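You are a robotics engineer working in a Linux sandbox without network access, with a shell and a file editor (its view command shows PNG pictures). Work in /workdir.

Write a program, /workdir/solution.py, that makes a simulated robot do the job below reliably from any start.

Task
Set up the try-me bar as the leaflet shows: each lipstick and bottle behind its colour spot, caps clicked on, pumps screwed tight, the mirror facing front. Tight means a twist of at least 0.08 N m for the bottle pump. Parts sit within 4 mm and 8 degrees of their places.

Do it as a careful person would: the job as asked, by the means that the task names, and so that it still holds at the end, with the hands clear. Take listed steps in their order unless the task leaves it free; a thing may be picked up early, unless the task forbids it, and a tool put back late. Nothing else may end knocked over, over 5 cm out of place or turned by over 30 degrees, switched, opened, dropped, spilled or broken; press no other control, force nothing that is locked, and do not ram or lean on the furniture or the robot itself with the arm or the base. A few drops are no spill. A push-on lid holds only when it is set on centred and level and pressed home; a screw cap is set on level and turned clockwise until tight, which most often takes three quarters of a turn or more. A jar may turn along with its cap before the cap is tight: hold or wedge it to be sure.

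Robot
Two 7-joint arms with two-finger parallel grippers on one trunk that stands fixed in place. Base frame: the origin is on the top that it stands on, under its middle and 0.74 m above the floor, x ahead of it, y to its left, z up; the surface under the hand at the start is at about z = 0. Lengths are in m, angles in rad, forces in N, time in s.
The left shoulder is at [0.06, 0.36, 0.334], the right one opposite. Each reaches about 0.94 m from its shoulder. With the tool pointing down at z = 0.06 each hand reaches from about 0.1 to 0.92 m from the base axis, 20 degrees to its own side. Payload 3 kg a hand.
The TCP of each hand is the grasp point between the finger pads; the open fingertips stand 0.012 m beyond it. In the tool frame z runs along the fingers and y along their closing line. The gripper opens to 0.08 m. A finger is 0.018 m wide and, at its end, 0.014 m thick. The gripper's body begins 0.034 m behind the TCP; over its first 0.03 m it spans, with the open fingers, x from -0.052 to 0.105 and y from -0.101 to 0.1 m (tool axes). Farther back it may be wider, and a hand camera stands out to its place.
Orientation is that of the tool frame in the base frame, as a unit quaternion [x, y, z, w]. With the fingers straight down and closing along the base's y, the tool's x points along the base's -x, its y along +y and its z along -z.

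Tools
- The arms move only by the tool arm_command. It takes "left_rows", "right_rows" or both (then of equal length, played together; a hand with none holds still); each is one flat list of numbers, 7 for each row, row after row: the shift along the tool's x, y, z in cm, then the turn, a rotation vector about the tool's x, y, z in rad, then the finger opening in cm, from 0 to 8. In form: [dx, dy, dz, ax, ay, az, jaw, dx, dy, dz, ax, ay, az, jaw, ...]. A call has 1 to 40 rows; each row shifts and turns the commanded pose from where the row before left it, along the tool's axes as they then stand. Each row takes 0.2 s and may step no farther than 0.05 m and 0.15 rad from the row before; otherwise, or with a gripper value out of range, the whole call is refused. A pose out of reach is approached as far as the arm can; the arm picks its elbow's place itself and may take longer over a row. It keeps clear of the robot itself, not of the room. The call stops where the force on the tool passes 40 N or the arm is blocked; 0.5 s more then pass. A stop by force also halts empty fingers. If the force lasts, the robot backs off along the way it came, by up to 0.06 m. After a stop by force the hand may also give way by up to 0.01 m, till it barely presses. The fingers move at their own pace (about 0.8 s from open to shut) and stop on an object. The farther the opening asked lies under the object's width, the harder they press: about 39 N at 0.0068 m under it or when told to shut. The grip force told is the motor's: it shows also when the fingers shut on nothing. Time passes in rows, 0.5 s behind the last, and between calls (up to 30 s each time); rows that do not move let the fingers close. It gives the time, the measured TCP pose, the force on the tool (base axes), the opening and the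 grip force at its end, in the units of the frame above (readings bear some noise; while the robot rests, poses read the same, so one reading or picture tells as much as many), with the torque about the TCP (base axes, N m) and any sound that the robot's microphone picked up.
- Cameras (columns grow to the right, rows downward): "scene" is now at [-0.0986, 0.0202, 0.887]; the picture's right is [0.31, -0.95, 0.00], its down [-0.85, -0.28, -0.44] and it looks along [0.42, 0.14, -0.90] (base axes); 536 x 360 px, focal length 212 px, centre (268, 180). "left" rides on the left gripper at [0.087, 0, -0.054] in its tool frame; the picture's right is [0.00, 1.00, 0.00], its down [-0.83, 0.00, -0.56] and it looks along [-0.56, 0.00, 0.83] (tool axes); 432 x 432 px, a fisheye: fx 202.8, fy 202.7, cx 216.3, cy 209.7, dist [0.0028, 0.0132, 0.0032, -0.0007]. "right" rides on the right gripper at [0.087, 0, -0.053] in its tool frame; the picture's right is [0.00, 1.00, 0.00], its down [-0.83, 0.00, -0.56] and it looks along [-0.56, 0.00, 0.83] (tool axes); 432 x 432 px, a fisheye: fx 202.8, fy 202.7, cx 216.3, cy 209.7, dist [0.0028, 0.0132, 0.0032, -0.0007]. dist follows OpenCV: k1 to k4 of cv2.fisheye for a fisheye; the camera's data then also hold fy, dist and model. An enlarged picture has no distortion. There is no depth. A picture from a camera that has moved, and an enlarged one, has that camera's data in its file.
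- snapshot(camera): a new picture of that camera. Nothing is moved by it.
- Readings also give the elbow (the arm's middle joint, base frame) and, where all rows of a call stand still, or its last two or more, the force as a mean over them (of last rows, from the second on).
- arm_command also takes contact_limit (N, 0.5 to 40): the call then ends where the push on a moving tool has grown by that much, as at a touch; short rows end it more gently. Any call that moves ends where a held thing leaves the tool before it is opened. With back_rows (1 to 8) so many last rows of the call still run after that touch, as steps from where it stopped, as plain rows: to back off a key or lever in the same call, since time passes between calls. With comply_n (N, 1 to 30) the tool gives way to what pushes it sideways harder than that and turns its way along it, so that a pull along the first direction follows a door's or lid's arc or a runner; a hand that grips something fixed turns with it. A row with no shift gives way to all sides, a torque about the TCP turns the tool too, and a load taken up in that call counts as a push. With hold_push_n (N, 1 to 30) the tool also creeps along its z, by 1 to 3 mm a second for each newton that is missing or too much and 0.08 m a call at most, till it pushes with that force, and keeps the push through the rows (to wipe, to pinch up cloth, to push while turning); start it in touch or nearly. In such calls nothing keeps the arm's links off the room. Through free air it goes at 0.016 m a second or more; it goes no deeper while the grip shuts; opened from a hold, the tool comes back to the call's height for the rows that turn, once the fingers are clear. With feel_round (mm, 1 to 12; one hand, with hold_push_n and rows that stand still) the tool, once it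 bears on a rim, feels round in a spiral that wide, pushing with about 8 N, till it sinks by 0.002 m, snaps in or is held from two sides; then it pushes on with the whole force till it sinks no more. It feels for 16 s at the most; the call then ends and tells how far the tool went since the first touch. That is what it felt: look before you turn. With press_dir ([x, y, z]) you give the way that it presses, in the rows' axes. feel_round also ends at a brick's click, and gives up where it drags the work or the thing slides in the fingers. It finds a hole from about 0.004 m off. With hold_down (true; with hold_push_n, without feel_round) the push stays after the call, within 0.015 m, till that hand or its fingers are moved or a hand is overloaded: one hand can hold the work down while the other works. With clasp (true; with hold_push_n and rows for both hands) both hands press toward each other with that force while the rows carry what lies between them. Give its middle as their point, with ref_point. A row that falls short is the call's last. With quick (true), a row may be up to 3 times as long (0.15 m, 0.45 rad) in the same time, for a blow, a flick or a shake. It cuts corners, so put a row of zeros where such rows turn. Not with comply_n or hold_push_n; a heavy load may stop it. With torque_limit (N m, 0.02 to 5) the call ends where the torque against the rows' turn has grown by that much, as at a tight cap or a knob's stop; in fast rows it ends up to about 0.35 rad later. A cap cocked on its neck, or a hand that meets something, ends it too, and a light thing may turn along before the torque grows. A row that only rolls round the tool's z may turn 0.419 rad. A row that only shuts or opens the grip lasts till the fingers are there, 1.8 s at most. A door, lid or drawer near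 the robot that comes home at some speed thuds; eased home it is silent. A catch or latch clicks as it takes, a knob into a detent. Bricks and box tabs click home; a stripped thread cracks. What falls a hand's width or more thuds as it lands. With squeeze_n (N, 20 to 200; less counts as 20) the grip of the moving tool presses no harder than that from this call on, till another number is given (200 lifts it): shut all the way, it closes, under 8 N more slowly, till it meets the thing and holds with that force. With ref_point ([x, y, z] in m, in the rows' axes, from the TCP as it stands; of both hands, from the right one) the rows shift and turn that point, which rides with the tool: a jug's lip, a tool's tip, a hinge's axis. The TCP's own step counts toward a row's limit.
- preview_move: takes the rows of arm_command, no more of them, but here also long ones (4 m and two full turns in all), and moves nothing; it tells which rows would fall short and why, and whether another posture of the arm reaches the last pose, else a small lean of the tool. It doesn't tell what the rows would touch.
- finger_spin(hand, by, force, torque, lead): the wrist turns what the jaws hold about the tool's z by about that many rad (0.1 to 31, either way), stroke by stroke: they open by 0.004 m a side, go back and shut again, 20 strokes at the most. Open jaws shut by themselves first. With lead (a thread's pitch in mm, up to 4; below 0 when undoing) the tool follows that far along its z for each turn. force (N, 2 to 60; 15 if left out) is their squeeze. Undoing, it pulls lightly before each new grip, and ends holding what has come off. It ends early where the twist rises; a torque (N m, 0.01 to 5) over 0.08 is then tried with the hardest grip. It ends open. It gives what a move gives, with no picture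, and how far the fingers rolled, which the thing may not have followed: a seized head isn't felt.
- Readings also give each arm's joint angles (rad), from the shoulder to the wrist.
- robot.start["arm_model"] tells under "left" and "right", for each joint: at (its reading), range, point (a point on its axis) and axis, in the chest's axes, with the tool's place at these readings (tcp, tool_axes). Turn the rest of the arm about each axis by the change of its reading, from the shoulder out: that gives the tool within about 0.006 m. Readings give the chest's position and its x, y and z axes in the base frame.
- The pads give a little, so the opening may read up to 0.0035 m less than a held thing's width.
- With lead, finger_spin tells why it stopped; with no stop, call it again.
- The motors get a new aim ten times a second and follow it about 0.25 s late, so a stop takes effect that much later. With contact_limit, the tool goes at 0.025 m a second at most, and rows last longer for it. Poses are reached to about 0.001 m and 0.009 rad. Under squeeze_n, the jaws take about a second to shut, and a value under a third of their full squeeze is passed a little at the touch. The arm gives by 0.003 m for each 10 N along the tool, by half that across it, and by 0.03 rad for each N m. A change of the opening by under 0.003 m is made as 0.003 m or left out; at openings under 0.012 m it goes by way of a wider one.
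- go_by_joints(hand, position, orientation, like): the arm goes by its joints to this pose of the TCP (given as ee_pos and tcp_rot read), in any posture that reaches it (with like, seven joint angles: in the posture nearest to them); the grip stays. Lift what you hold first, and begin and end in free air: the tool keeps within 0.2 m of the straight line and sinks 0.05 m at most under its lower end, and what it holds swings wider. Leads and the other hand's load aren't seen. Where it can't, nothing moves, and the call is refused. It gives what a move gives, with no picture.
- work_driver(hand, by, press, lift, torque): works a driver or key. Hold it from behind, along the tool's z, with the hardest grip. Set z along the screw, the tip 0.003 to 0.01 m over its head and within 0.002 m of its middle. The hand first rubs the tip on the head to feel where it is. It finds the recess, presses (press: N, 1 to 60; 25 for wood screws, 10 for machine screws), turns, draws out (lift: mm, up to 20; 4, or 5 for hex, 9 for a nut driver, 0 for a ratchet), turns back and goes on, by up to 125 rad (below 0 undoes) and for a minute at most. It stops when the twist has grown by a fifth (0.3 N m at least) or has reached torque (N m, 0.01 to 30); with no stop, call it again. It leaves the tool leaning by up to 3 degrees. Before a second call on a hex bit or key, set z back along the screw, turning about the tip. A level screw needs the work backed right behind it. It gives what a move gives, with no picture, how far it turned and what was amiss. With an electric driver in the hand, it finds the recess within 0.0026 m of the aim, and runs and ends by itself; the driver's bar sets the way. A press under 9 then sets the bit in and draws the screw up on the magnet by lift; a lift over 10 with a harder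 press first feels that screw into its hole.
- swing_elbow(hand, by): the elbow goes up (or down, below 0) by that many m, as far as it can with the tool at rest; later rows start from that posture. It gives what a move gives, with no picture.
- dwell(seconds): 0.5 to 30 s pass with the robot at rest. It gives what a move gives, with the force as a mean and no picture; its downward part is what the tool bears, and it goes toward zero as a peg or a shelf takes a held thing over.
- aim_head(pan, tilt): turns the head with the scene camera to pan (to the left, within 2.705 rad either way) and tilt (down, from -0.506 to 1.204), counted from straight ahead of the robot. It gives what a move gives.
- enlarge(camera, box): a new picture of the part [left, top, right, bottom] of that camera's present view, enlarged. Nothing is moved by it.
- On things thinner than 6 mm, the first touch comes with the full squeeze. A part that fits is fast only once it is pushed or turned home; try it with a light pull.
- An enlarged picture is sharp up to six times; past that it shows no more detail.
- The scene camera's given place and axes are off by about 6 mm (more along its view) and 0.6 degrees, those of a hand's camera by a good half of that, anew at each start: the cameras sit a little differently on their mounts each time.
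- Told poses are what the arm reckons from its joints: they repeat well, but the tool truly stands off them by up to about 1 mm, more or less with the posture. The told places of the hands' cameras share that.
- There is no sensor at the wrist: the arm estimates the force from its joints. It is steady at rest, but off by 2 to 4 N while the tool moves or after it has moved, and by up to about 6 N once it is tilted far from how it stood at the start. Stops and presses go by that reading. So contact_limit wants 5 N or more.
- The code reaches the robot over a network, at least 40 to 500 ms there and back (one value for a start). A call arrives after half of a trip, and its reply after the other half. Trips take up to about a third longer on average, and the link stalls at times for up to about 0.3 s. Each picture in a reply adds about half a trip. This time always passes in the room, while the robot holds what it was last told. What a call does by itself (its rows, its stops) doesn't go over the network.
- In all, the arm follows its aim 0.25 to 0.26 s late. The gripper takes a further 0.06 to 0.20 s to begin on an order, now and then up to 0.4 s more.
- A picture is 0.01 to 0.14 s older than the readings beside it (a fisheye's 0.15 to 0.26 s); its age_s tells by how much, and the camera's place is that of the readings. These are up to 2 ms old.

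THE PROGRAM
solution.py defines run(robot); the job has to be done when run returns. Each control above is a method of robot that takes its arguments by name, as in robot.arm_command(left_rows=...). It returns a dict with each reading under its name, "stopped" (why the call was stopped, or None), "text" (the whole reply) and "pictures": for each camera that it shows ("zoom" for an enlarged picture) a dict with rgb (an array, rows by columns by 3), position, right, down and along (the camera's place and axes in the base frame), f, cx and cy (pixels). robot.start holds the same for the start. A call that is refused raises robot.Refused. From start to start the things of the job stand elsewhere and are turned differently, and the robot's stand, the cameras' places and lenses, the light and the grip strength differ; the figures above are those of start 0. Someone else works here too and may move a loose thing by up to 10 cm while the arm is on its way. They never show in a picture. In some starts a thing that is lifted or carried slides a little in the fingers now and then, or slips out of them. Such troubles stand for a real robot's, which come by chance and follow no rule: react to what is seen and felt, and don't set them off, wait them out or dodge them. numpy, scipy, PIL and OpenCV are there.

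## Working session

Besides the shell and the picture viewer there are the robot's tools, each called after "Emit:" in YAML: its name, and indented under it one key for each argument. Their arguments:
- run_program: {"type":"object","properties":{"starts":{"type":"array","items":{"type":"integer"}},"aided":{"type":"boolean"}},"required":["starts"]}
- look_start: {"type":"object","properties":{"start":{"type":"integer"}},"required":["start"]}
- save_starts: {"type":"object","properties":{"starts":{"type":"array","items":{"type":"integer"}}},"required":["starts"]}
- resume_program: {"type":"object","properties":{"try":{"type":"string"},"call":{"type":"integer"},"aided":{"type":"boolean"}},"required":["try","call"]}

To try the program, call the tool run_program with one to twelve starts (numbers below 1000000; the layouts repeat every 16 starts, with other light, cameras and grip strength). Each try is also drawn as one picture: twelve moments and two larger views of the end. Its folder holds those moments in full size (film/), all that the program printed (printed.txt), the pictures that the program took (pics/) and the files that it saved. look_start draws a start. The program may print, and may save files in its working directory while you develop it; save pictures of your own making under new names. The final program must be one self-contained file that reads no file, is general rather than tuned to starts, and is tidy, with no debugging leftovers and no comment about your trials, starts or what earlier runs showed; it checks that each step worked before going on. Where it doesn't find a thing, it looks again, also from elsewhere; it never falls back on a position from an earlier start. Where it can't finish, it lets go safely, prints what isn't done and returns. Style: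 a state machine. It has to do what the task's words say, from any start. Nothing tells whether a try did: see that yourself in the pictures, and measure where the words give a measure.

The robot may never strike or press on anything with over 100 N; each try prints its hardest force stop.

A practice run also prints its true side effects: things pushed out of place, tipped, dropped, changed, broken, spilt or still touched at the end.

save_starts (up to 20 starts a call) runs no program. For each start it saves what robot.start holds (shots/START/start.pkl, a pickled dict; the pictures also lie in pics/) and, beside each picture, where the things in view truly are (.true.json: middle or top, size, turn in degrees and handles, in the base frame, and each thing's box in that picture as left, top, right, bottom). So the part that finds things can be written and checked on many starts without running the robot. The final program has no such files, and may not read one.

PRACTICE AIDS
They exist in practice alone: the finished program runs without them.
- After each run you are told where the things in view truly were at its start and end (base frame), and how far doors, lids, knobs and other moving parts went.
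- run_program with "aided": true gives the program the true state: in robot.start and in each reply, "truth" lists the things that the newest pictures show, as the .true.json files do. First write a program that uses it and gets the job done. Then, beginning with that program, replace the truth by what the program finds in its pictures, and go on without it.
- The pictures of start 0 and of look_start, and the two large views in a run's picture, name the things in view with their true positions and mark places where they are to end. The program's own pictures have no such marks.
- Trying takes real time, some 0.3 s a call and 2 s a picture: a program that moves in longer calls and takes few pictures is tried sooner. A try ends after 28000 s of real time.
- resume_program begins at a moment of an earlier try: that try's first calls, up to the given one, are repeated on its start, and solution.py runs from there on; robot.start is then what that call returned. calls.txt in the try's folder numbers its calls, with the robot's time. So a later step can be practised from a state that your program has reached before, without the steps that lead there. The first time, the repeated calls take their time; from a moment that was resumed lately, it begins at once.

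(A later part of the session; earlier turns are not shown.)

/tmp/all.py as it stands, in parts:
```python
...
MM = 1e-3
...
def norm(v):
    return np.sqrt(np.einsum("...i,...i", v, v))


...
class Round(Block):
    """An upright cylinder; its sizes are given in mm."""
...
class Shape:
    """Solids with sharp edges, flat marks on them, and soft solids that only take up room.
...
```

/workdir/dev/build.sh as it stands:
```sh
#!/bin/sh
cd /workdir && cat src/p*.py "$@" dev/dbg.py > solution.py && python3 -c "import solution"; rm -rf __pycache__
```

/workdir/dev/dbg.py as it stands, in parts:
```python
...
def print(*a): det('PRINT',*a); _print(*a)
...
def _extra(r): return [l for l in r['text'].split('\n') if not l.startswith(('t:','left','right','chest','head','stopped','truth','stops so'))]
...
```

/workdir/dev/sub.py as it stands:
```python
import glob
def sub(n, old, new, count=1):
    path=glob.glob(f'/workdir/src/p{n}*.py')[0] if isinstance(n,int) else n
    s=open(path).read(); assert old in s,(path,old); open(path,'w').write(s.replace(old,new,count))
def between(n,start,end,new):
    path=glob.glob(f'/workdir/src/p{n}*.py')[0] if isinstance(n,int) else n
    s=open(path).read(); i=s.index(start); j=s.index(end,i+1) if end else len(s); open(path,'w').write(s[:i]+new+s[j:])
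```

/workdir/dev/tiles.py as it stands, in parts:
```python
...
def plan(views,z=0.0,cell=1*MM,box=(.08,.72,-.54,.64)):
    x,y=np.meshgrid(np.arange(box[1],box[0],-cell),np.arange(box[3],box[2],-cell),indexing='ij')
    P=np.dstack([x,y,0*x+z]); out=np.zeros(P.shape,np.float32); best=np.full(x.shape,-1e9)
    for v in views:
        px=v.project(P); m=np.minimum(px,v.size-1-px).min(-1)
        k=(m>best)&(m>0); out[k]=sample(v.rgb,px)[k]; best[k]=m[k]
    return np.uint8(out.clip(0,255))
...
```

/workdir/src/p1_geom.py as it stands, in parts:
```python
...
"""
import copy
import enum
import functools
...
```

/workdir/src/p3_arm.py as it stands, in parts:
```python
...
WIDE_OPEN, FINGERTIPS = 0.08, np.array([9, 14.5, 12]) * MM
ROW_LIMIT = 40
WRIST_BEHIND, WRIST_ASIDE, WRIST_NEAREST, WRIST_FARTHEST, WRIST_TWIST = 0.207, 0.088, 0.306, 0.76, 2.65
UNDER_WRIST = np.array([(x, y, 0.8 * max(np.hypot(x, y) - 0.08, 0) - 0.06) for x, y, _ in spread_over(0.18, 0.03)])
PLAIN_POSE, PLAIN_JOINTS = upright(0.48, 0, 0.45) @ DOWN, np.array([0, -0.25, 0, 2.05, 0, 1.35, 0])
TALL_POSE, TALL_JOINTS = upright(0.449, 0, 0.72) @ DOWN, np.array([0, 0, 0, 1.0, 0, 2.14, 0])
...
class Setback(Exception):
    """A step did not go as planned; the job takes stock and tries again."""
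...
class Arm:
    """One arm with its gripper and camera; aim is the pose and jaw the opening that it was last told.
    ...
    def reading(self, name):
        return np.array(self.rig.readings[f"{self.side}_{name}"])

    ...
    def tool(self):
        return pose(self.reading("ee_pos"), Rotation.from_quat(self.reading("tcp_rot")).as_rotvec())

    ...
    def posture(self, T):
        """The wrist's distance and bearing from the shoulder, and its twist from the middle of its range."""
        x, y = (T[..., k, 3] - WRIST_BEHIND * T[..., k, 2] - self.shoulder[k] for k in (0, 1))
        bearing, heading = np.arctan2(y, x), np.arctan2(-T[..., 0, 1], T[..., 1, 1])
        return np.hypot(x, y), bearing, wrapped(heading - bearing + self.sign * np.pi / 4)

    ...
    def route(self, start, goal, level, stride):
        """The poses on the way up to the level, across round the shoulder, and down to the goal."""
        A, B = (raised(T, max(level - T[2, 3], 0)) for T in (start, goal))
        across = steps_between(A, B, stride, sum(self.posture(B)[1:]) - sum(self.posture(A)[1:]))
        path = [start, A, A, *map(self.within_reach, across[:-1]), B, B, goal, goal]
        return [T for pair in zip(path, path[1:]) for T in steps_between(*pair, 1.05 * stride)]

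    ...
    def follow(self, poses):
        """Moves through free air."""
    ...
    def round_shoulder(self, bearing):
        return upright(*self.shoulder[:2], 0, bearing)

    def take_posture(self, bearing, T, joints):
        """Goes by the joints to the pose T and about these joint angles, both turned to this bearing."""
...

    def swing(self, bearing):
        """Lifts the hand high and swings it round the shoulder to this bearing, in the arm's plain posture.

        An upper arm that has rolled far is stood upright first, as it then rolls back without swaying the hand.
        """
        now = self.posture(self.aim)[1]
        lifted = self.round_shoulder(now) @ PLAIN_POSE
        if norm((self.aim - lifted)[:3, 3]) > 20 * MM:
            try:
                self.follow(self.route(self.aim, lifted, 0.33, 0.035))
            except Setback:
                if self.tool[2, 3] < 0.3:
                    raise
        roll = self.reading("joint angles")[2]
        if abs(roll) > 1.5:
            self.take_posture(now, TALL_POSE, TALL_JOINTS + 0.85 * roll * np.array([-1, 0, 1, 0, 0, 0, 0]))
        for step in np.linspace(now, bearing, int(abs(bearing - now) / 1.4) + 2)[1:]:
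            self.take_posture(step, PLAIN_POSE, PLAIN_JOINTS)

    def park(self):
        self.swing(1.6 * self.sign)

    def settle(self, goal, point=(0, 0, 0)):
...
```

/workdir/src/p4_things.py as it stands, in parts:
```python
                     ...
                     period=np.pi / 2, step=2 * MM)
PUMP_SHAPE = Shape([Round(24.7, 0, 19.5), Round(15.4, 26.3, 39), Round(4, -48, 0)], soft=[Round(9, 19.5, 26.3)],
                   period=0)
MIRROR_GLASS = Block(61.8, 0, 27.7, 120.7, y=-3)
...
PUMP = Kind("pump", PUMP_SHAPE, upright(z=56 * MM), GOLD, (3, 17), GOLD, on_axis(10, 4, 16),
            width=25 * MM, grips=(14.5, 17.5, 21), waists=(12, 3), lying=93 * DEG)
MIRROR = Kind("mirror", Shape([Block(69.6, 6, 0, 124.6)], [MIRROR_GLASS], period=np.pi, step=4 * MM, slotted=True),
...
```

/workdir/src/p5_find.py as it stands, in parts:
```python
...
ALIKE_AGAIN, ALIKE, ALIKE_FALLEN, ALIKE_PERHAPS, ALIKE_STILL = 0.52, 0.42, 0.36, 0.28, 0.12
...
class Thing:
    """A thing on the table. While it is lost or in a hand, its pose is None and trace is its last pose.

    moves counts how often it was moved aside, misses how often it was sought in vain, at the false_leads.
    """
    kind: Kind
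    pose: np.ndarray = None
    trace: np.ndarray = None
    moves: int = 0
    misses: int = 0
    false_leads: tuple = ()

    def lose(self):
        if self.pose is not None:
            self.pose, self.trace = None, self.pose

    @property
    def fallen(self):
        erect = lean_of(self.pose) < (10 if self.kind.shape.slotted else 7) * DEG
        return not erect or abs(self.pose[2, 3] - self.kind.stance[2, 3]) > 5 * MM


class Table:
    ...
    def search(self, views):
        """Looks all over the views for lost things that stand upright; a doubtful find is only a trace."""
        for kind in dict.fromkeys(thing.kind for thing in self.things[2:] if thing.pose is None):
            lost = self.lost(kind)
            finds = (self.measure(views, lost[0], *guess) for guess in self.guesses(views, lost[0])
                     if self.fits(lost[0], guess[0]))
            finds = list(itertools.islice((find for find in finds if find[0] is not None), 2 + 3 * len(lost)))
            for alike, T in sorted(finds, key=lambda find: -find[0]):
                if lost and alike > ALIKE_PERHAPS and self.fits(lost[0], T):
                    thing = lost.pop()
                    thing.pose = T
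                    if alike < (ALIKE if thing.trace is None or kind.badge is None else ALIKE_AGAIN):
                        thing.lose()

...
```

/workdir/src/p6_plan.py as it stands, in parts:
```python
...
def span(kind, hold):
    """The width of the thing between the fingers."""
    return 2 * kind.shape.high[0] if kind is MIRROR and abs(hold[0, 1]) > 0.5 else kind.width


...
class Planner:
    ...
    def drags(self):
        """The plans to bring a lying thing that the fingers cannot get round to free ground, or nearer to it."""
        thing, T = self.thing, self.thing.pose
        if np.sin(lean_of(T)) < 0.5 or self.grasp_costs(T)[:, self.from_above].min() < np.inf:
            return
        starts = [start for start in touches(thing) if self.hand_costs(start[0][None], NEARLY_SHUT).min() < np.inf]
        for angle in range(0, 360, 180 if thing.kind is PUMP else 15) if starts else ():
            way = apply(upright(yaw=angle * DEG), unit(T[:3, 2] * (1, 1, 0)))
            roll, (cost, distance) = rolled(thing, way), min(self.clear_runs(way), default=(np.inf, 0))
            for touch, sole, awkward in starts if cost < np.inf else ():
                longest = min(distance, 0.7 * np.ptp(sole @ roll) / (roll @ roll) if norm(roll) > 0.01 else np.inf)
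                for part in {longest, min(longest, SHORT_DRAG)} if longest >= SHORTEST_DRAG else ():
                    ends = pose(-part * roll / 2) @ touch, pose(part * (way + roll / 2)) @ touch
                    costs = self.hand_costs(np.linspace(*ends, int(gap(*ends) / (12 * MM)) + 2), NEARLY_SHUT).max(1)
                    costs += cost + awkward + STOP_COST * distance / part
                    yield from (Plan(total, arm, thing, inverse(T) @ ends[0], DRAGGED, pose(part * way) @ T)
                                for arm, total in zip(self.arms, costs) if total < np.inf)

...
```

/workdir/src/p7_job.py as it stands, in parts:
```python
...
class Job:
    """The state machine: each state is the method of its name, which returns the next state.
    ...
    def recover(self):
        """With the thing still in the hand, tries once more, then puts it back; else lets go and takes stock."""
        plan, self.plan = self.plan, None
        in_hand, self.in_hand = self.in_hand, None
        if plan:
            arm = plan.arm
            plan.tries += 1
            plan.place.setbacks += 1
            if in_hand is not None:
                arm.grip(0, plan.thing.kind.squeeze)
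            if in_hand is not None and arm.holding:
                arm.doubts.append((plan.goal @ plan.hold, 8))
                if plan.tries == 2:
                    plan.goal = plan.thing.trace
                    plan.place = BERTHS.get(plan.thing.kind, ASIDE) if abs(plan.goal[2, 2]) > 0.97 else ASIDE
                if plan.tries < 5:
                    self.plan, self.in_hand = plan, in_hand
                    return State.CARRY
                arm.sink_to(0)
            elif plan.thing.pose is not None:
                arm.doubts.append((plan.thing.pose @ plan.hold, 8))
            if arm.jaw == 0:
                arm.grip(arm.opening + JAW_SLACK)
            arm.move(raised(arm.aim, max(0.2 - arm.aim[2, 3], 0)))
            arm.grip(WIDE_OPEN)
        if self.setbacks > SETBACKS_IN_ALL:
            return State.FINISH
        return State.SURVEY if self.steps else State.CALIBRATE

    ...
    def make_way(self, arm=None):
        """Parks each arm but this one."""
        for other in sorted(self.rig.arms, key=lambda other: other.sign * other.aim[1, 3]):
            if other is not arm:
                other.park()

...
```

```bash
cd /workdir/dev; cat > ed33.py <<'EOF'
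from sub import *
between(3,'    def swing(','    def park','''    def swing(self, bearing):
        """Lifts the hand high, straight up or else on a slant, and swings it round the shoulder towards this
        bearing, in the arm's plain posture.

        An upper arm that has rolled far is stood upright first, as it then rolls back without swaying the hand.
        """
        now, bearing = (self.sign * max(self.sign * b, -INMOST_BEARING) for b in (self.posture(self.aim)[1], bearing))
        lifted = self.round_shoulder(now) @ PLAIN_POSE
        for level in (0.33, 0):
            if norm((self.aim - lifted)[:3, 3]) > 20 * MM and (level or self.aim[2, 3] < 0.3):
                with contextlib.suppress(Setback):
                    self.follow(self.route(self.aim, lifted, level, 0.035))
        if self.aim[2, 3] < 0.19:
            raise Setback(f"the {self.side} hand does not get up")
        roll = self.reading("joint angles")[2]
        if abs(roll) > 1.5:
            with contextlib.suppress(self.rig.robot.Refused):
                self.take_posture(now, TALL_POSE, TALL_JOINTS + 0.85 * roll * np.array([-1, 0, 1, 0, 0, 0, 0]))
        for step in np.linspace(now, bearing, int(abs(bearing - now) / 1.4) + 2)[1:]:
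            self.take_posture(step, PLAIN_POSE, PLAIN_JOINTS)

''')
sub(1,'import copy\n','import contextlib\nimport copy\n')
sub(3,'ROW_LIMIT = 40\n','ROW_LIMIT, INMOST_BEARING = 40, 1.2\n')
sub(6,'for angle in range(0, 360, 180 if thing.kind is PUMP else 15) if starts else ():','for angle in range(-90, 270, 180 if thing.kind is PUMP else 15) if starts else ():')
sub(6,'''"""The plans to bring a lying thing that the fingers cannot get round to free ground, or nearer to it."""''','''"""The plans to bring a lying thing that the fingers cannot get round to free ground, or nearer to it.
        A pump only rolls; it does not slide."""''')
sub(4,'waists=(12, 3)','waists=(12, 3, -32)')
sub(4,'''PUMP_SHAPE = Shape([Round(24.7, 0, 19.5), Round(15.4, 26.3, 39), Round(4, -48, 0)], soft=[Round(9, 19.5, 26.3)],
                   period=0)''','''DIP_TUBE = Round(4, -48, 0)
PUMP_SHAPE = Shape([Round(24.7, 0, 19.5), Round(15.4, 26.3, 39), DIP_TUBE], soft=[Round(9, 19.5, 26.3)], period=0)''')
sub(6,'''    return 2 * kind.shape.high[0] if''','''    if kind is PUMP and hold[2, 3] < -10 * MM:
        return 2 * DIP_TUBE.half[0]
    return 2 * kind.shape.high[0] if''')
sub(7,'''                arm.doubts.append((plan.thing.pose @ plan.hold, 8))
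''','''                arm.doubts.append((plan.thing.pose @ plan.hold, 8))
            plan.thing.fumbles += 1
            plan.thing.lose()
''')
sub(5,'''    moves counts how often it was moved aside, misses how often it was sought in vain, at the false_leads.
''','''    moves counts how often it was moved aside, fumbles how often a hand failed on it, and misses how often
    it was sought in vain, at the false_leads.
''')
sub(5,'''    misses: int = 0
''','''    fumbles: int = 0
    misses: int = 0
''')
sub(5,'''                    thing.pose = T
                    if alike < (ALIKE if thing.trace is None or kind.badge is None else ALIKE_AGAIN):
''','''                    thing.pose, least = T, ALIKE if thing.trace is None or kind.badge is None else ALIKE_AGAIN
                    if alike < least or thing.fumbles > 1:
''')
EOF
python3 ed33.py; cat > park.py <<'EOF'

def _run(j):
    a=j.rig.arms
    for arm in a: print(arm.side,np.round(arm.tool[:3,3]/MM),arm.reading('joint angles'))
    _p=Arm.play
    def play(s,poses,**k):
        r=_p(s,poses,**k); print('play',len(poses),np.round(s.tool[:3,3]/MM),s.reading('joint angles'),_extra(r)); return r
    Arm.play=play
    j.make_way()
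    for arm in a: print(arm.side,np.round(arm.tool[:3,3]/MM),arm.reading('joint angles'))
Job.run=_run
EOF
./build.sh dev/park.py; grep -n " 326[0-9]\.[0-9] s" ../runs/038_start87/calls.txt | head -5
```

```text
1670:1670 3261.7 s arm_command
1671:1671 3263.2 s arm_command
1672:1672 3267.6 s arm_command
```

Emit:
resume_program:
  try: "038_start86"
  call: 678

```text
start 86: the program ran to its end; ended at 1268 s after 7 calls; force stops 0; side effects: none; picture: runs/039_start86/film.png
truly, at the start (base frame, m): try-me bar middle [0.382, 0.073, 0.016], turned -78.0 degrees; ruby tester lipstick middle [0.482, 0.341, 0.035], turned -90.0 degrees; coral tester lipstick middle [0.302, 0.306, 0.035], turned -103.0 degrees; petal tester lipstick middle [0.355, 0.327, 0.035], turned -107.0 degrees; plum tester lipstick middle [0.229, 0.253, 0.035], turned -43.0 degrees; buff tester bottle middle [0.438, -0.183, 0.037], turned -11.0 degrees; pecan tester bottle middle [0.437, -0.122, 0.037], turned -82.0 degrees; tester mirror middle [0.393, 0.485, 0.067], turned -57.0 degrees; swab pot middle [0.556, -0.183, 0.039], turned 88.0 degrees; lipstick cap middle [0.193, 0.102, 0.021], turned 28.0 degrees; lipstick cap middle [0.216, 0.177, 0.021], turned 35.0 degrees; lipstick cap middle [0.238, 0.028, 0.021], turned 73.0 degrees; bottle pump middle [0.357, -0.185, 0.052], turned -96.0 degrees; bottle pump middle [0.35, -0.248, 0.052], turned -96.0 degrees; try-me bar leaflet middle [0.642, 0.122, 0.133], turned -90.0 degrees; broad security case middle [0.445, -0.34, 0.038], turned -86.0 degrees
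truly, at the end (base frame, m): try-me bar middle [0.382, 0.073, 0.016], turned -78.0 degrees; ruby tester lipstick middle [0.482, 0.341, 0.035], turned -90.0 degrees; coral tester lipstick middle [0.302, 0.306, 0.035], turned -103.0 degrees; petal tester lipstick middle [0.288, -0.082, 0.01], turned -144.0 degrees; plum tester lipstick middle [0.229, 0.253, 0.035], turned -43.0 degrees; buff tester bottle middle [0.397, 0.191, 0.047], turned 102.0 degrees; pecan tester bottle middle [0.411, 0.126, 0.047], turned -168.0 degrees; tester mirror middle [0.441, 0.049, 0.073], turned -78.0 degrees; swab pot middle [0.445, -0.028, 0.051], turned -179.0 degrees; lipstick cap middle [0.238, 0.028, 0.021], turned 73.0 degrees; lipstick cap middle [0.146, 0.08, 0.021], turned -89.0 degrees; bottle pump middle [0.411, 0.126, 0.074], turned 177.0 degrees; bottle pump middle [0.397, 0.191, 0.074], turned -3.0 degrees
left [356. -60. 202.] [ 1.73  0.33 -0.52  2.15  2.34 -0.39 -1.59]
right [  46. -840.  449.] [-1.55 -0.26 -0.04  2.05 -0.01  1.34  0.01]
play 18 [356. -60. 307.] [ 2.14  0.26 -1.09  1.98  2.86 -0.57 -2.22] []
left [ 46. 840. 450.] [-1.53 -0.26 -0.06  2.05 -0.02  1.35  0.02]
right [  46. -840.  449.] [-1.55 -0.26 -0.04  2.05 -0.01  1.34  0.01]
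```

```bash
cd /workdir; ls; ls src dev; wc -l src/*; ls runs | tail -30
```

```text
dev
mont.py
pics
runs
shots
solution.py
src
start0
v
dev:
base0.py
build.sh
c1.py
c2.py
c3.py
c4.py
c5.py
c6.py
c7.py
c8.py
c9.py
cal0.py
cal1.pkl
cal1.py
cal2.py
cal3.py
cal4.py
cal5.py
cal6.py
cases
cases.py
cl.py
comp.py
cov.py
cov2.py
cov3.py
crop.py
cross.py
cs.pkl
cs.py
d1.py
d2.py
d3.py
data.py
dbg.py
dep.py
dims.py
dims2.py
drop1.py
drop2.py
drop3.py
drop4.py
e1.py
e2.py
e3.py
ed.py
ed1.py
ed10.py
ed11.py
ed12.py
ed13.py
ed14.py
ed15.py
ed16.py
ed17.py
ed18.py
ed19.py
ed2.py
ed20.py
ed21.py
ed22.py
ed23.py
ed24.py
ed25.py
ed26.py
ed27.py
ed28.py
ed29.py
ed3.py
ed30.py
ed31.py
ed32.py
ed33.py
ed4.py
ed5.py
ed6.py
ed7.py
ed8.py
ed9.py
ends032.txt
exp1.py
exp2.py
exp3.py
exp4.py
f1.py
f2.py
f3.py
f4.py
f5.py
f6.py
f7.py
f8.py
fall.py
fall2.py
falls.py
fk.py
fp2.py
fplan.py
fs.py
g1.py
h1.py
h2.py
h3.py
h4.py
h5.py
held.py
i2.py
i3.py
i4.py
idf.py
idt.py
insp.py
j1.py
j2.py
kin.py
lay.py
ld.py
ld2.py
log.py
m1.py
m2.py
m3.py
m4.py
m5.py
m6.py
m7.py
mc.out
mc.py
mc2.out
mc3.out
mcv.py
mir.py
ml.py
ml2.py
none.out
old
park.py
pl.py
plan1.py
pres.py
rel.py
s2.py
s3.py
seats.py
show.py
sim.py
slid.py
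slide.py
spots.py
sub.py
t1.py
t2.py
t3.py
t4.py
t5.py
tiles.py
util.py
watch.py
why.py

src:
p1_geom.py
p2_view.py
p3_arm.py
p4_things.py
p5_find.py
p6_plan.py
p7_job.py
   198 src/p1_geom.py
   252 src/p2_view.py
   267 src/p3_arm.py
   119 src/p4_things.py
   427 src/p5_find.py
   303 src/p6_plan.py
   583 src/p7_job.py
  2149 total
033_start67
034_start210
034_start211
034_start212
034_start213
034_start214
034_start215
034_start216
034_start217
034_start218
034_start219
035_start0
036_start80
036_start82
036_start84
036_start85
036_start89
036_start91
037_start80
037_start85
037_start89
037_start92
037_start93
037_start94
038_start81
038_start83
038_start86
038_start87
038_start93
039_start86
```

```bash
cd /workdir; cat src/p1*.py src/p2*.py
```

```text
"""Sets up the try-me bar: bottles, pumps, swab pot and mirror, lipsticks, caps.

Lengths are in metres, angles in radians, poses are 4x4 matrices in the base frame.
"""
import contextlib
import copy
import enum
import functools
import itertools
from dataclasses import dataclass, replace

import cv2
import numpy as np
from scipy import ndimage
from scipy.optimize import least_squares, linear_sum_assignment
from scipy.spatial.transform import Rotation

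MM = 1e-3
DEG = np.pi / 180


# ---------------------------------------------------------------- poses

def pose(position=(0, 0, 0), turn=(0, 0, 0)):
    """The pose with this position and this rotation vector."""
    T = np.eye(4)
    T[:3, :3] = Rotation.from_rotvec(np.array(turn, float)).as_matrix()
    T[:3, 3] = position
    return T


def upright(x=0.0, y=0.0, z=0.0, yaw=0.0):
    return pose((x, y, z), (0, 0, yaw))


def raised(T, by):
    return upright(z=by) @ T


def inverse(T):
    return np.linalg.inv(T)


def apply(T, points):
    return np.asarray(points) @ T[:3, :3].T + T[:3, 3]


def turn_of(T):
    return Rotation.from_matrix(T[:3, :3]).as_rotvec()


def yaw_of(T):
    return np.arctan2(T[1, 0], T[0, 0])


def lean_of(T):
    return np.arccos(np.clip(T[2, 2], -1, 1))


def norm(v):
    return np.sqrt(np.einsum("...i,...i", v, v))


def unit(v):
    return v / np.maximum(norm(v), 1e-12)[..., None]


def wrapped(angle, period=2 * np.pi):
    return (angle + period / 2) % period - period / 2


def gap(A, B):
    """The level distance between two poses."""
    return norm(A[:2, 3] - B[:2, 3])


# ---------------------------------------------------------------- shapes

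def corners_of(low, high):
    return np.array(list(itertools.product(*zip(low, high))))


def line(a, b, step):
    """Points and tangents along a straight edge."""
    a, b = np.array(a, float), np.array(b, float)
    n = int(np.clip(norm(b - a) / step, 5, 24))
    share = (np.arange(n)[:, None] + 1) / (n + 1)
    return a + share * (b - a), np.tile(unit(b - a), (n, 1))


def circle(x, y, z, radius, step):
    """Points and tangents along a level circle."""
    a = np.linspace(0, 2 * np.pi, max(12, int(2 * np.pi * radius / step)), endpoint=False)
    return (np.c_[x + radius * np.cos(a), y + radius * np.sin(a), z + 0 * a],
            np.c_[-np.sin(a), np.cos(a), 0 * a])


class Block:
    """A box with level faces; its sizes are given in mm."""

    def __init__(self, width, depth, low, high, x=0, y=0):
        self.middle = np.array([x, y, (low + high) / 2]) * MM
        self.half = np.array([width, depth, high - low]) * MM / 2

    def distance(self, points):
        q = np.abs(points - self.middle) - self.half
        return norm(np.maximum(q, 0)) + np.minimum(q.max(-1), 0)

    def edges(self, eye, step):
        corners = np.unique(corners_of(self.middle - self.half, self.middle + self.half), axis=0)
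        return [line(a, b, step) for a, b in itertools.combinations(corners, 2) if (a != b).sum() == 1]

    def skin(self, step):
        ticks = [np.linspace(-half, half, int(2 * half / step) + 2) for half in self.half]
        faces = [np.meshgrid(*(t[[0, -1]] if k == axis else t for k, t in enumerate(ticks))) for axis in range(3)]
        return self.middle + np.concatenate([np.stack(face, -1).reshape(-1, 3) for face in faces])


class Round(Block):
    """An upright cylinder; its sizes are given in mm."""

    def __init__(self, diameter, low, high, x=0, y=0):
        super().__init__(diameter, diameter, low, high, x, y)

    def distance(self, points):
        p = points - self.middle
        q = np.stack([norm(p[..., :2]), np.abs(p[..., 2])], -1) - self.half[1:]
        return norm(np.maximum(q, 0)) + np.minimum(q.max(-1), 0)

    def edges(self, eye, step):
        (x, y, z), (radius, _, half) = self.middle, self.half
        edges = [circle(x, y, level, radius, step) for level in {z - half, z + half}]
        away = np.hypot(eye[0] - x, eye[1] - y)
        if half > 0 and away > 1.2 * radius:
            for side in (-1, 1):
                a = np.arctan2(eye[1] - y, eye[0] - x) + side * np.arccos(radius / away)
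                u, v = x + radius * np.cos(a), y + radius * np.sin(a)
                edges.append(line((u, v, z - half), (u, v, z + half), step))
        return edges

    def skin(self, step):
        p = super().skin(step) - self.middle
        return self.middle + np.c_[unit(p[:, :2]) * np.abs(p[:, :2]).max(1)[:, None], p[:, 2]]


class Shape:
    """Solids with sharp edges, flat marks on them, and soft solids that only take up room.

    The origin is in the middle of the foot; period is the turn after which it looks the same (0: round).
    One that is slotted stands in a slot, where it may lean a little about its x axis.
    """

    def __init__(self, solids, marks=(), soft=(), period=2 * np.pi, step=1.5 * MM, slotted=False):
        self.drawn = [*solids, *marks]
        self.solids = [*solids, *soft]
        self.period, self.step, self.slotted = period, step, slotted
        self.low = np.min([s.middle - s.half for s in self.solids], 0)
        self.high = np.max([s.middle + s.half for s in self.solids], 0)
        self.middle = (self.low + self.high) / 2
        self.corners = corners_of(self.low, self.high)

    def distance(self, points):
        return np.min([s.distance(points) for s in self.solids], 0)

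    def shows_yaw(self, T):
        return self.period > 0 or np.sin(lean_of(T)) > 0.5

    def wobbles(self, T):
        return self.slotted and abs(T[2, 2]) > 0.98

    def around(self, T, margin):
        """The corners of a box that holds the shape in the pose T, with a margin."""
        return apply(T, corners_of(self.low - margin, self.high + margin))

    @functools.lru_cache
    def skin(self, step):
        """Points all over its surface, about step apart."""
        return np.concatenate([s.skin(step) for s in self.solids])

    def hides(self, eye, points):
        """Which of the points the shape hides from the eye (all in its own frame)."""
        way = eye - points
        with np.errstate(divide="ignore", invalid="ignore"):
            a, b = (self.low - points) / way, (self.high - points) / way
        enter, leave = np.minimum(a, b).max(1).clip(0, 1), np.maximum(a, b).min(1).clip(0, 1)
        hidden = leave > enter
        if hidden.any():
            share = enter[hidden, None] + (leave - enter)[hidden, None] * np.linspace(0, 1, 24) ** 1.5
            rays = points[hidden, None] + share[..., None] * way[hidden, None]
            hidden[hidden] = (self.distance(rays) < -0.05 * MM).any(1)
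        return hidden

    def edges(self, eye):
        """Points and tangents of the edges that show from the eye."""
        pieces = [piece for s in self.drawn for piece in s.edges(eye, self.step)]
        points, tangents = (np.concatenate(part) for part in zip(*pieces))
        shown = ~self.hides(eye, points)
        return points[shown], tangents[shown]


# ---------------------------------------------------------------- pictures

FAINT_EDGE = 0.012
FINE = (1.2, 0.8, 0.6)


def sample(image, pixels):
    """The image's values at these (column, row) places, interpolated."""
    flat = np.float32(pixels).reshape(-1, 2)
    grid = np.pad(flat, ((0, 512 - len(flat) % 512), (0, 0))).reshape(-1, 512, 2)
    values = cv2.remap(image, grid, None, cv2.INTER_LINEAR, borderMode=cv2.BORDER_REPLICATE)
    return values.reshape(grid.size // 2, -1)[:len(flat)].reshape(pixels.shape[:-1] + image.shape[2:])


def blurred(image, sigma):
    return cv2.GaussianBlur(np.float32(image), (0, 0), sigma)


def disc(radius):
    return cv2.getStructuringElement(cv2.MORPH_ELLIPSE, (2 * int(radius) + 1,) * 2)


def stitched(pictures):
    """One picture from enlarged pictures that a camera took from one place."""
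    f = min(picture["f"] for picture in pictures)
    spans = [(np.array([(0, 0), p["rgb"].shape[1::-1]]) - (p["cx"], p["cy"])) * f / p["f"] for p in pictures]
    low, high = np.min(spans, (0, 1)), np.max(spans, (0, 1))
    total = 0
    for picture, span in zip(pictures, spans):
        scale, rgb = f / picture["f"], picture["rgb"]
        weight = np.outer(*(np.bartlett(n + 2)[1:-1] for n in rgb.shape[:2]))[..., None] ** 2
        warp = np.c_[scale * np.eye(2), span[0] - low + (scale - 1) / 2]
        total += cv2.warpAffine(np.dstack([rgb * weight, weight]), warp, np.int32(high - low))
    nearest = ndimage.distance_transform_edt(total[..., 3] == 0, return_distances=False, return_indices=True)
    total = total[tuple(nearest)]
    return dict(pictures[0], rgb=total[..., :3] / total[..., 3:], f=f, cx=-low[0], cy=-low[1])


class View:
    """An enlarged picture. mend corrects its camera's told pose; white is the table's colour in it.

    screens lists the shapes, with their poses, that may hide something from it.
    """

    def __init__(self, picture, mend, white):
        self.told = np.eye(4)
        axes = np.array([picture["right"], picture["down"], picture["along"]]).T
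        self.told[:3, :3] = Rotation.from_matrix(axes).as_matrix()
        self.told[:3, 3] = picture["position"]
        self.camera, self.white = self.told @ mend, white
        self.f = picture["f"]
        self.centre = np.array([picture["cx"], picture["cy"]]) - 0.5
        self.rgb = blurred(picture["rgb"], 0.8)
        self.tone = np.log(self.rgb + 25)
        self.detail = blurred(norm(blurred(self.tone, 1.0) - blurred(self.tone, 2.5)), 2)
        self.size = np.array(self.rgb.shape[1::-1])
        self.screens, self.grains = [], {}

    @property
    def eye(self):
        return self.camera[:3, 3]

    def behind(self, screens):
        """The same view with more screens."""
        view = copy.copy(self)
        view.screens = [*self.screens, *screens]
        return view

    def project(self, points):
        q = (points - self.eye) @ self.camera[:3, :3]
        return q[..., :2] / np.maximum(q[..., 2:], 1e-4) * self.f + self.centre

    def on_level(self, pixels, z):
        """Where the rays through these pixels meet the level z."""
        flat = (pixels - self.centre) / self.f
        rays = np.concatenate([flat, np.ones_like(flat[..., :1])], -1) @ self.camera[:3, :3].T
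        return self.eye + rays * (z - self.eye[2]) / np.minimum(rays[..., 2:], -1e-4)

    def frames(self, points):
        pixels = self.project(points)
        return ((pixels > 3) & (pixels < self.size - 4)).all(-1)

    def shows(self, points):
        shown = self.frames(points)
        for shape, T in self.screens:
            back = inverse(T)
            shown[shown] = ~shape.hides(apply(back, self.eye), apply(back, points[shown]))
        return shown

    def pixel(self, point):
        """The size of a pixel at this point."""
        return max((point - self.eye) @ self.camera[:3, 2], 0.01) / self.f

    def colours(self, points):
        """The hue in degrees and the depth of the colour seen at these points."""
        red, green, blue = np.moveaxis(np.log(sample(self.rgb, self.project(points)) / self.white + 0.1), -1, 0)
        a, b = red - green, (red + green - 2 * blue) / np.sqrt(3)
        return np.degrees(np.arctan2(b, a)), np.hypot(a, b)

    def grain(self, sigma):
        """For each pixel, twice the angle of the edge's normal, as a vector that is long at clear edges."""
        sigma = max(round(2 * sigma) / 2, 0.7)
        if sigma not in self.grains:
            soft = blurred(self.tone, sigma) * np.float32(np.hypot(sigma, 1.2) / 10)
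            gx, gy = cv2.Sobel(soft, cv2.CV_32F, 1, 0), cv2.Sobel(soft, cv2.CV_32F, 0, 1)
            xx, xy, yy = (np.einsum("ijk,ijk->ij", *pair) for pair in ((gx, gx), (gx, gy), (gy, gy)))
            self.grains[sigma] = np.dstack([xx - yy, 2 * xy]) / (xx + yy + (3 * FAINT_EDGE) ** 2)[..., None] ** 0.85
        return self.grains[sigma]

    def strange(self):
        """Two masks: where the table should show past the screens, and where something else shows there."""
        pixels = np.dstack(np.meshgrid(*(np.arange(2, n - 2, 5) for n in self.size)))
        table = cv2.erode(cv2.resize(np.uint8(self.shows(self.on_level(pixels, 0))), self.size), disc(7))
        busy = np.uint8(self.detail > 0.011 + np.percentile(self.detail, 30))
        regions, _ = ndimage.label(cv2.morphologyEx(busy, cv2.MORPH_CLOSE, disc(5)) == 0)
        enclosed = np.uint8((regions == 0) | (np.bincount(regions.ravel())[regions] < 4000))
        return np.float32(np.dstack([table, table * cv2.erode(enclosed, disc(2))]))

    def unexplained(self):
        """A mask of the pixels in which none of the screens shows."""
        mask = np.ones(self.size[::-1], np.float32)
        for shape, T in self.screens:
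            for solid in shape.solids:
                points = apply(T, solid.skin(10 * MM))
                pixels = self.project(points[(points - self.eye) @ self.camera[:3, 2] > 10 * MM])
                if len(pixels):
                    cv2.fillConvexPoly(mask, cv2.convexHull(np.int32(pixels)), 0)
        return cv2.erode(mask, disc(3))

    def outline(self, shape, T):
        """The shape's visible edge points (own frame), their pixels and their normals there."""
        points, tangents = shape.edges(apply(inverse(T), self.eye))
        shown = self.shows(apply(T, points))
        points, tangents = points[shown], tangents[shown]
        pixels = self.project(apply(T, points))
        along = self.project(apply(T, points + 0.1 * MM * tangents)) - pixels
        long = norm(along) * self.pixel(T[:3, 3]) > 0.02 * MM
        return points[long], pixels[long], unit(along[long])[:, ::-1] * (1, -1)

    def edges_near(self, pixels, normals, reach):
        """For each pixel, the offset along its normal to the likeliest edge, and that edge's strength."""
        offsets = np.arange(-reach - 1.5, reach + 1.6, 0.5)
        across = pixels[:, None] + offsets[:, None] * normals[:, None]
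        aside = normals[:, None, ::-1] * (1, -1)
        profile = np.mean([sample(self.tone, across + k * aside) for k in (-2, -1, 0, 1, 2)], 0)
        slope, offsets = norm(profile[:, 2:] - profile[:, :-2]), offsets[2:-2]
        before, here, after = slope[:, :-2], slope[:, 1:-1], slope[:, 2:]
        peaks = here * ((here >= before) & (here >= after))
        best = (np.sqrt(peaks) * np.exp(-(offsets / reach) ** 2)).argmax(1)
        before, here, after, strength = (a[np.arange(len(best)), best] for a in (before, here, after, peaks))
        finer = 0.25 * (after - before) / np.maximum(2 * here - before - after, 1e-6)
        return offsets[best] + finer.clip(-0.25, 0.25), strength


def fit_edges(views, shape, T, free=None, reaches=(2, *FINE), axes=None):
    """Moves the shape till its edges lie on the pictures' edges, and returns its pose.

    free marks the shifts and turns that may change, in the frame axes; if these are left out, the
    shape moves as on a table. reaches are the search widths in mm.
    """
    if free is None:
        free = (1, 1, 0, shape.wobbles(T), 0, shape.shows_yaw(T))
    nudges = np.diag([0.1 * MM] * 3 + [0.003] * 3)[np.flatnonzero(free)]

    def moved(by):
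        frame = upright(*apply(T, shape.middle), yaw_of(T)) if axes is None else axes
        return frame @ pose(by[:3], by[3:]) @ inverse(frame) @ T

    for reach in reaches:
        rows, nudged = [], [moved(nudge) for nudge in nudges]
        for view in views:
            points, pixels, normals = view.outline(shape, T)
            if len(points) >= 10:
                width = max(reach * MM / view.pixel(apply(T, points.mean(0))), 2.0)
                offsets, strength = view.edges_near(pixels, normals, width)
                slopes = [((view.project(apply(N, points)) - pixels) * normals).sum(1) for N in nudged]
                rows.append(np.column_stack([strength, offsets / width, *(s / width for s in slopes)]))
        if not rows:
            break
        rows = np.concatenate(rows)
        strength, offsets, slopes = rows[:, 0], rows[:, 1], rows[:, 2:]
        trust = strength ** 2 / (strength ** 2 + (2 * FAINT_EDGE) ** 2)
        step = np.zeros(len(nudges))
        for spread in (0.7, 0.5, 0.3, 0.3):
            weights = trust / (1 + ((offsets - slopes @ step) / spread) ** 2) ** 2
            step = np.linalg.solve(slopes.T * weights @ slopes + 1e-3 * np.eye(len(nudges)),
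                                   slopes.T * weights @ offsets)
        T = moved(step @ nudges)
    return T


def outline_share(views, shape, T):
    """The share of the shape's outline that lies on edges which run the same way."""
    met = [np.zeros(10)]
    for view in views:
        points, pixels, normals = view.outline(shape, T)
        if len(points) >= 10:
            near = max(0.5 * MM / view.pixel(apply(T, points.mean(0))), 1.0)
            offsets, strength = view.edges_near(pixels, normals, 2 * near)
            nx, ny = normals.T
            grain = unit(sample(view.grain(0), pixels + offsets[:, None] * normals))
            alike = (grain * np.c_[nx * nx - ny * ny, 2 * nx * ny]).sum(1) > 0.7
            met.append(alike & (strength > FAINT_EDGE) & (np.abs(offsets) < near))
    return np.concatenate(met).mean()


def edge_scores(views, shape, T, shifts, blur):
    """For each shift of the pose T, how well the shape's outline meets edges."""
    scores = np.zeros(len(shifts))
    for view in views:
        points, _, normals = view.outline(shape, T)
        if len(points) >= 10:
            nx, ny = normals.T
            met = sample(view.grain(blur / view.pixel(T[:3, 3])), view.project(apply(T, points) + shifts[:, None]))
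            scores += (met[..., 0] * (nx * nx - ny * ny) + met[..., 1] * (2 * nx * ny)).clip(0).mean(1)
    return scores


def search_edges(views, shape, guesses, shifts, blur):
    """Of all guessed poses, each moved by all shifts, the one whose outline meets the most edges."""
    scores = np.array([edge_scores(views, shape, T, shifts, blur) for T in guesses])
    guess, shift = np.unravel_index(scores.argmax(), scores.shape)
    return pose(shifts[shift]) @ guesses[guess]


def spread_over(reach, step, u=(1, 0, 0), v=(0, 1, 0)):
    """A grid of shifts along the directions u and v."""
    ticks = np.arange(-round(reach / step), round(reach / step) + 1) * step
    return (ticks[:, None, None] * np.asarray(u) + ticks[None, :, None] * np.asarray(v)).reshape(-1, 3)


def fit_resting(views, shape, T, reach, turns=(0,)):
    """The pose of a thing that rests within reach of the pose T, turned by about one of the turns."""
    step, middle = np.clip(reach / 8, 0.8 * MM, 4 * MM), pose(apply(T, shape.middle))
    guesses = [middle @ upright(yaw=turn) @ inverse(middle) @ T for turn in (turns if shape.shows_yaw(T) else [0])]
    if shape.wobbles(T):
        guesses = [guess @ pose(turn=(lean * DEG, 0, 0)) for guess in guesses for lean in np.arange(-6, 7, 1.5)]
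    T = search_edges(views, shape, guesses, spread_over(reach, step), step / 2)
    return fit_edges(views, shape, T, reaches=(max(2, step / MM), 1.6, 1.0, 0.6))


def fit_held(view, shape, T):
    """The pose of a thing that hung in the pose T before the camera, and may have slid down since."""
    axes = upright(yaw=yaw_of(view.camera))
    T = fit_edges([view], shape, T, (1, 0, 0, 0, 0, 0), (1.5, 1), axes)
    kept = fit_edges([view], shape, T, (1, 1, 0, shape.slotted, 0, shape.slotted), FINE)
    slid = search_edges([view], shape, [T], np.outer(np.arange(-32, 3), (0, 0, 0.5 * MM)), 0.3 * MM)
    slid, free = (fit_edges([view], shape, slid, (1, away, 1, 0, 0, 0), FINE, axes) for away in (0, 1))
    lower = T[2, 3] - max(slid[2, 3], free[2, 3]) > 1.5 * MM
    return slid if lower and outline_share([view], shape, slid) > outline_share([view], shape, kept) else kept
```

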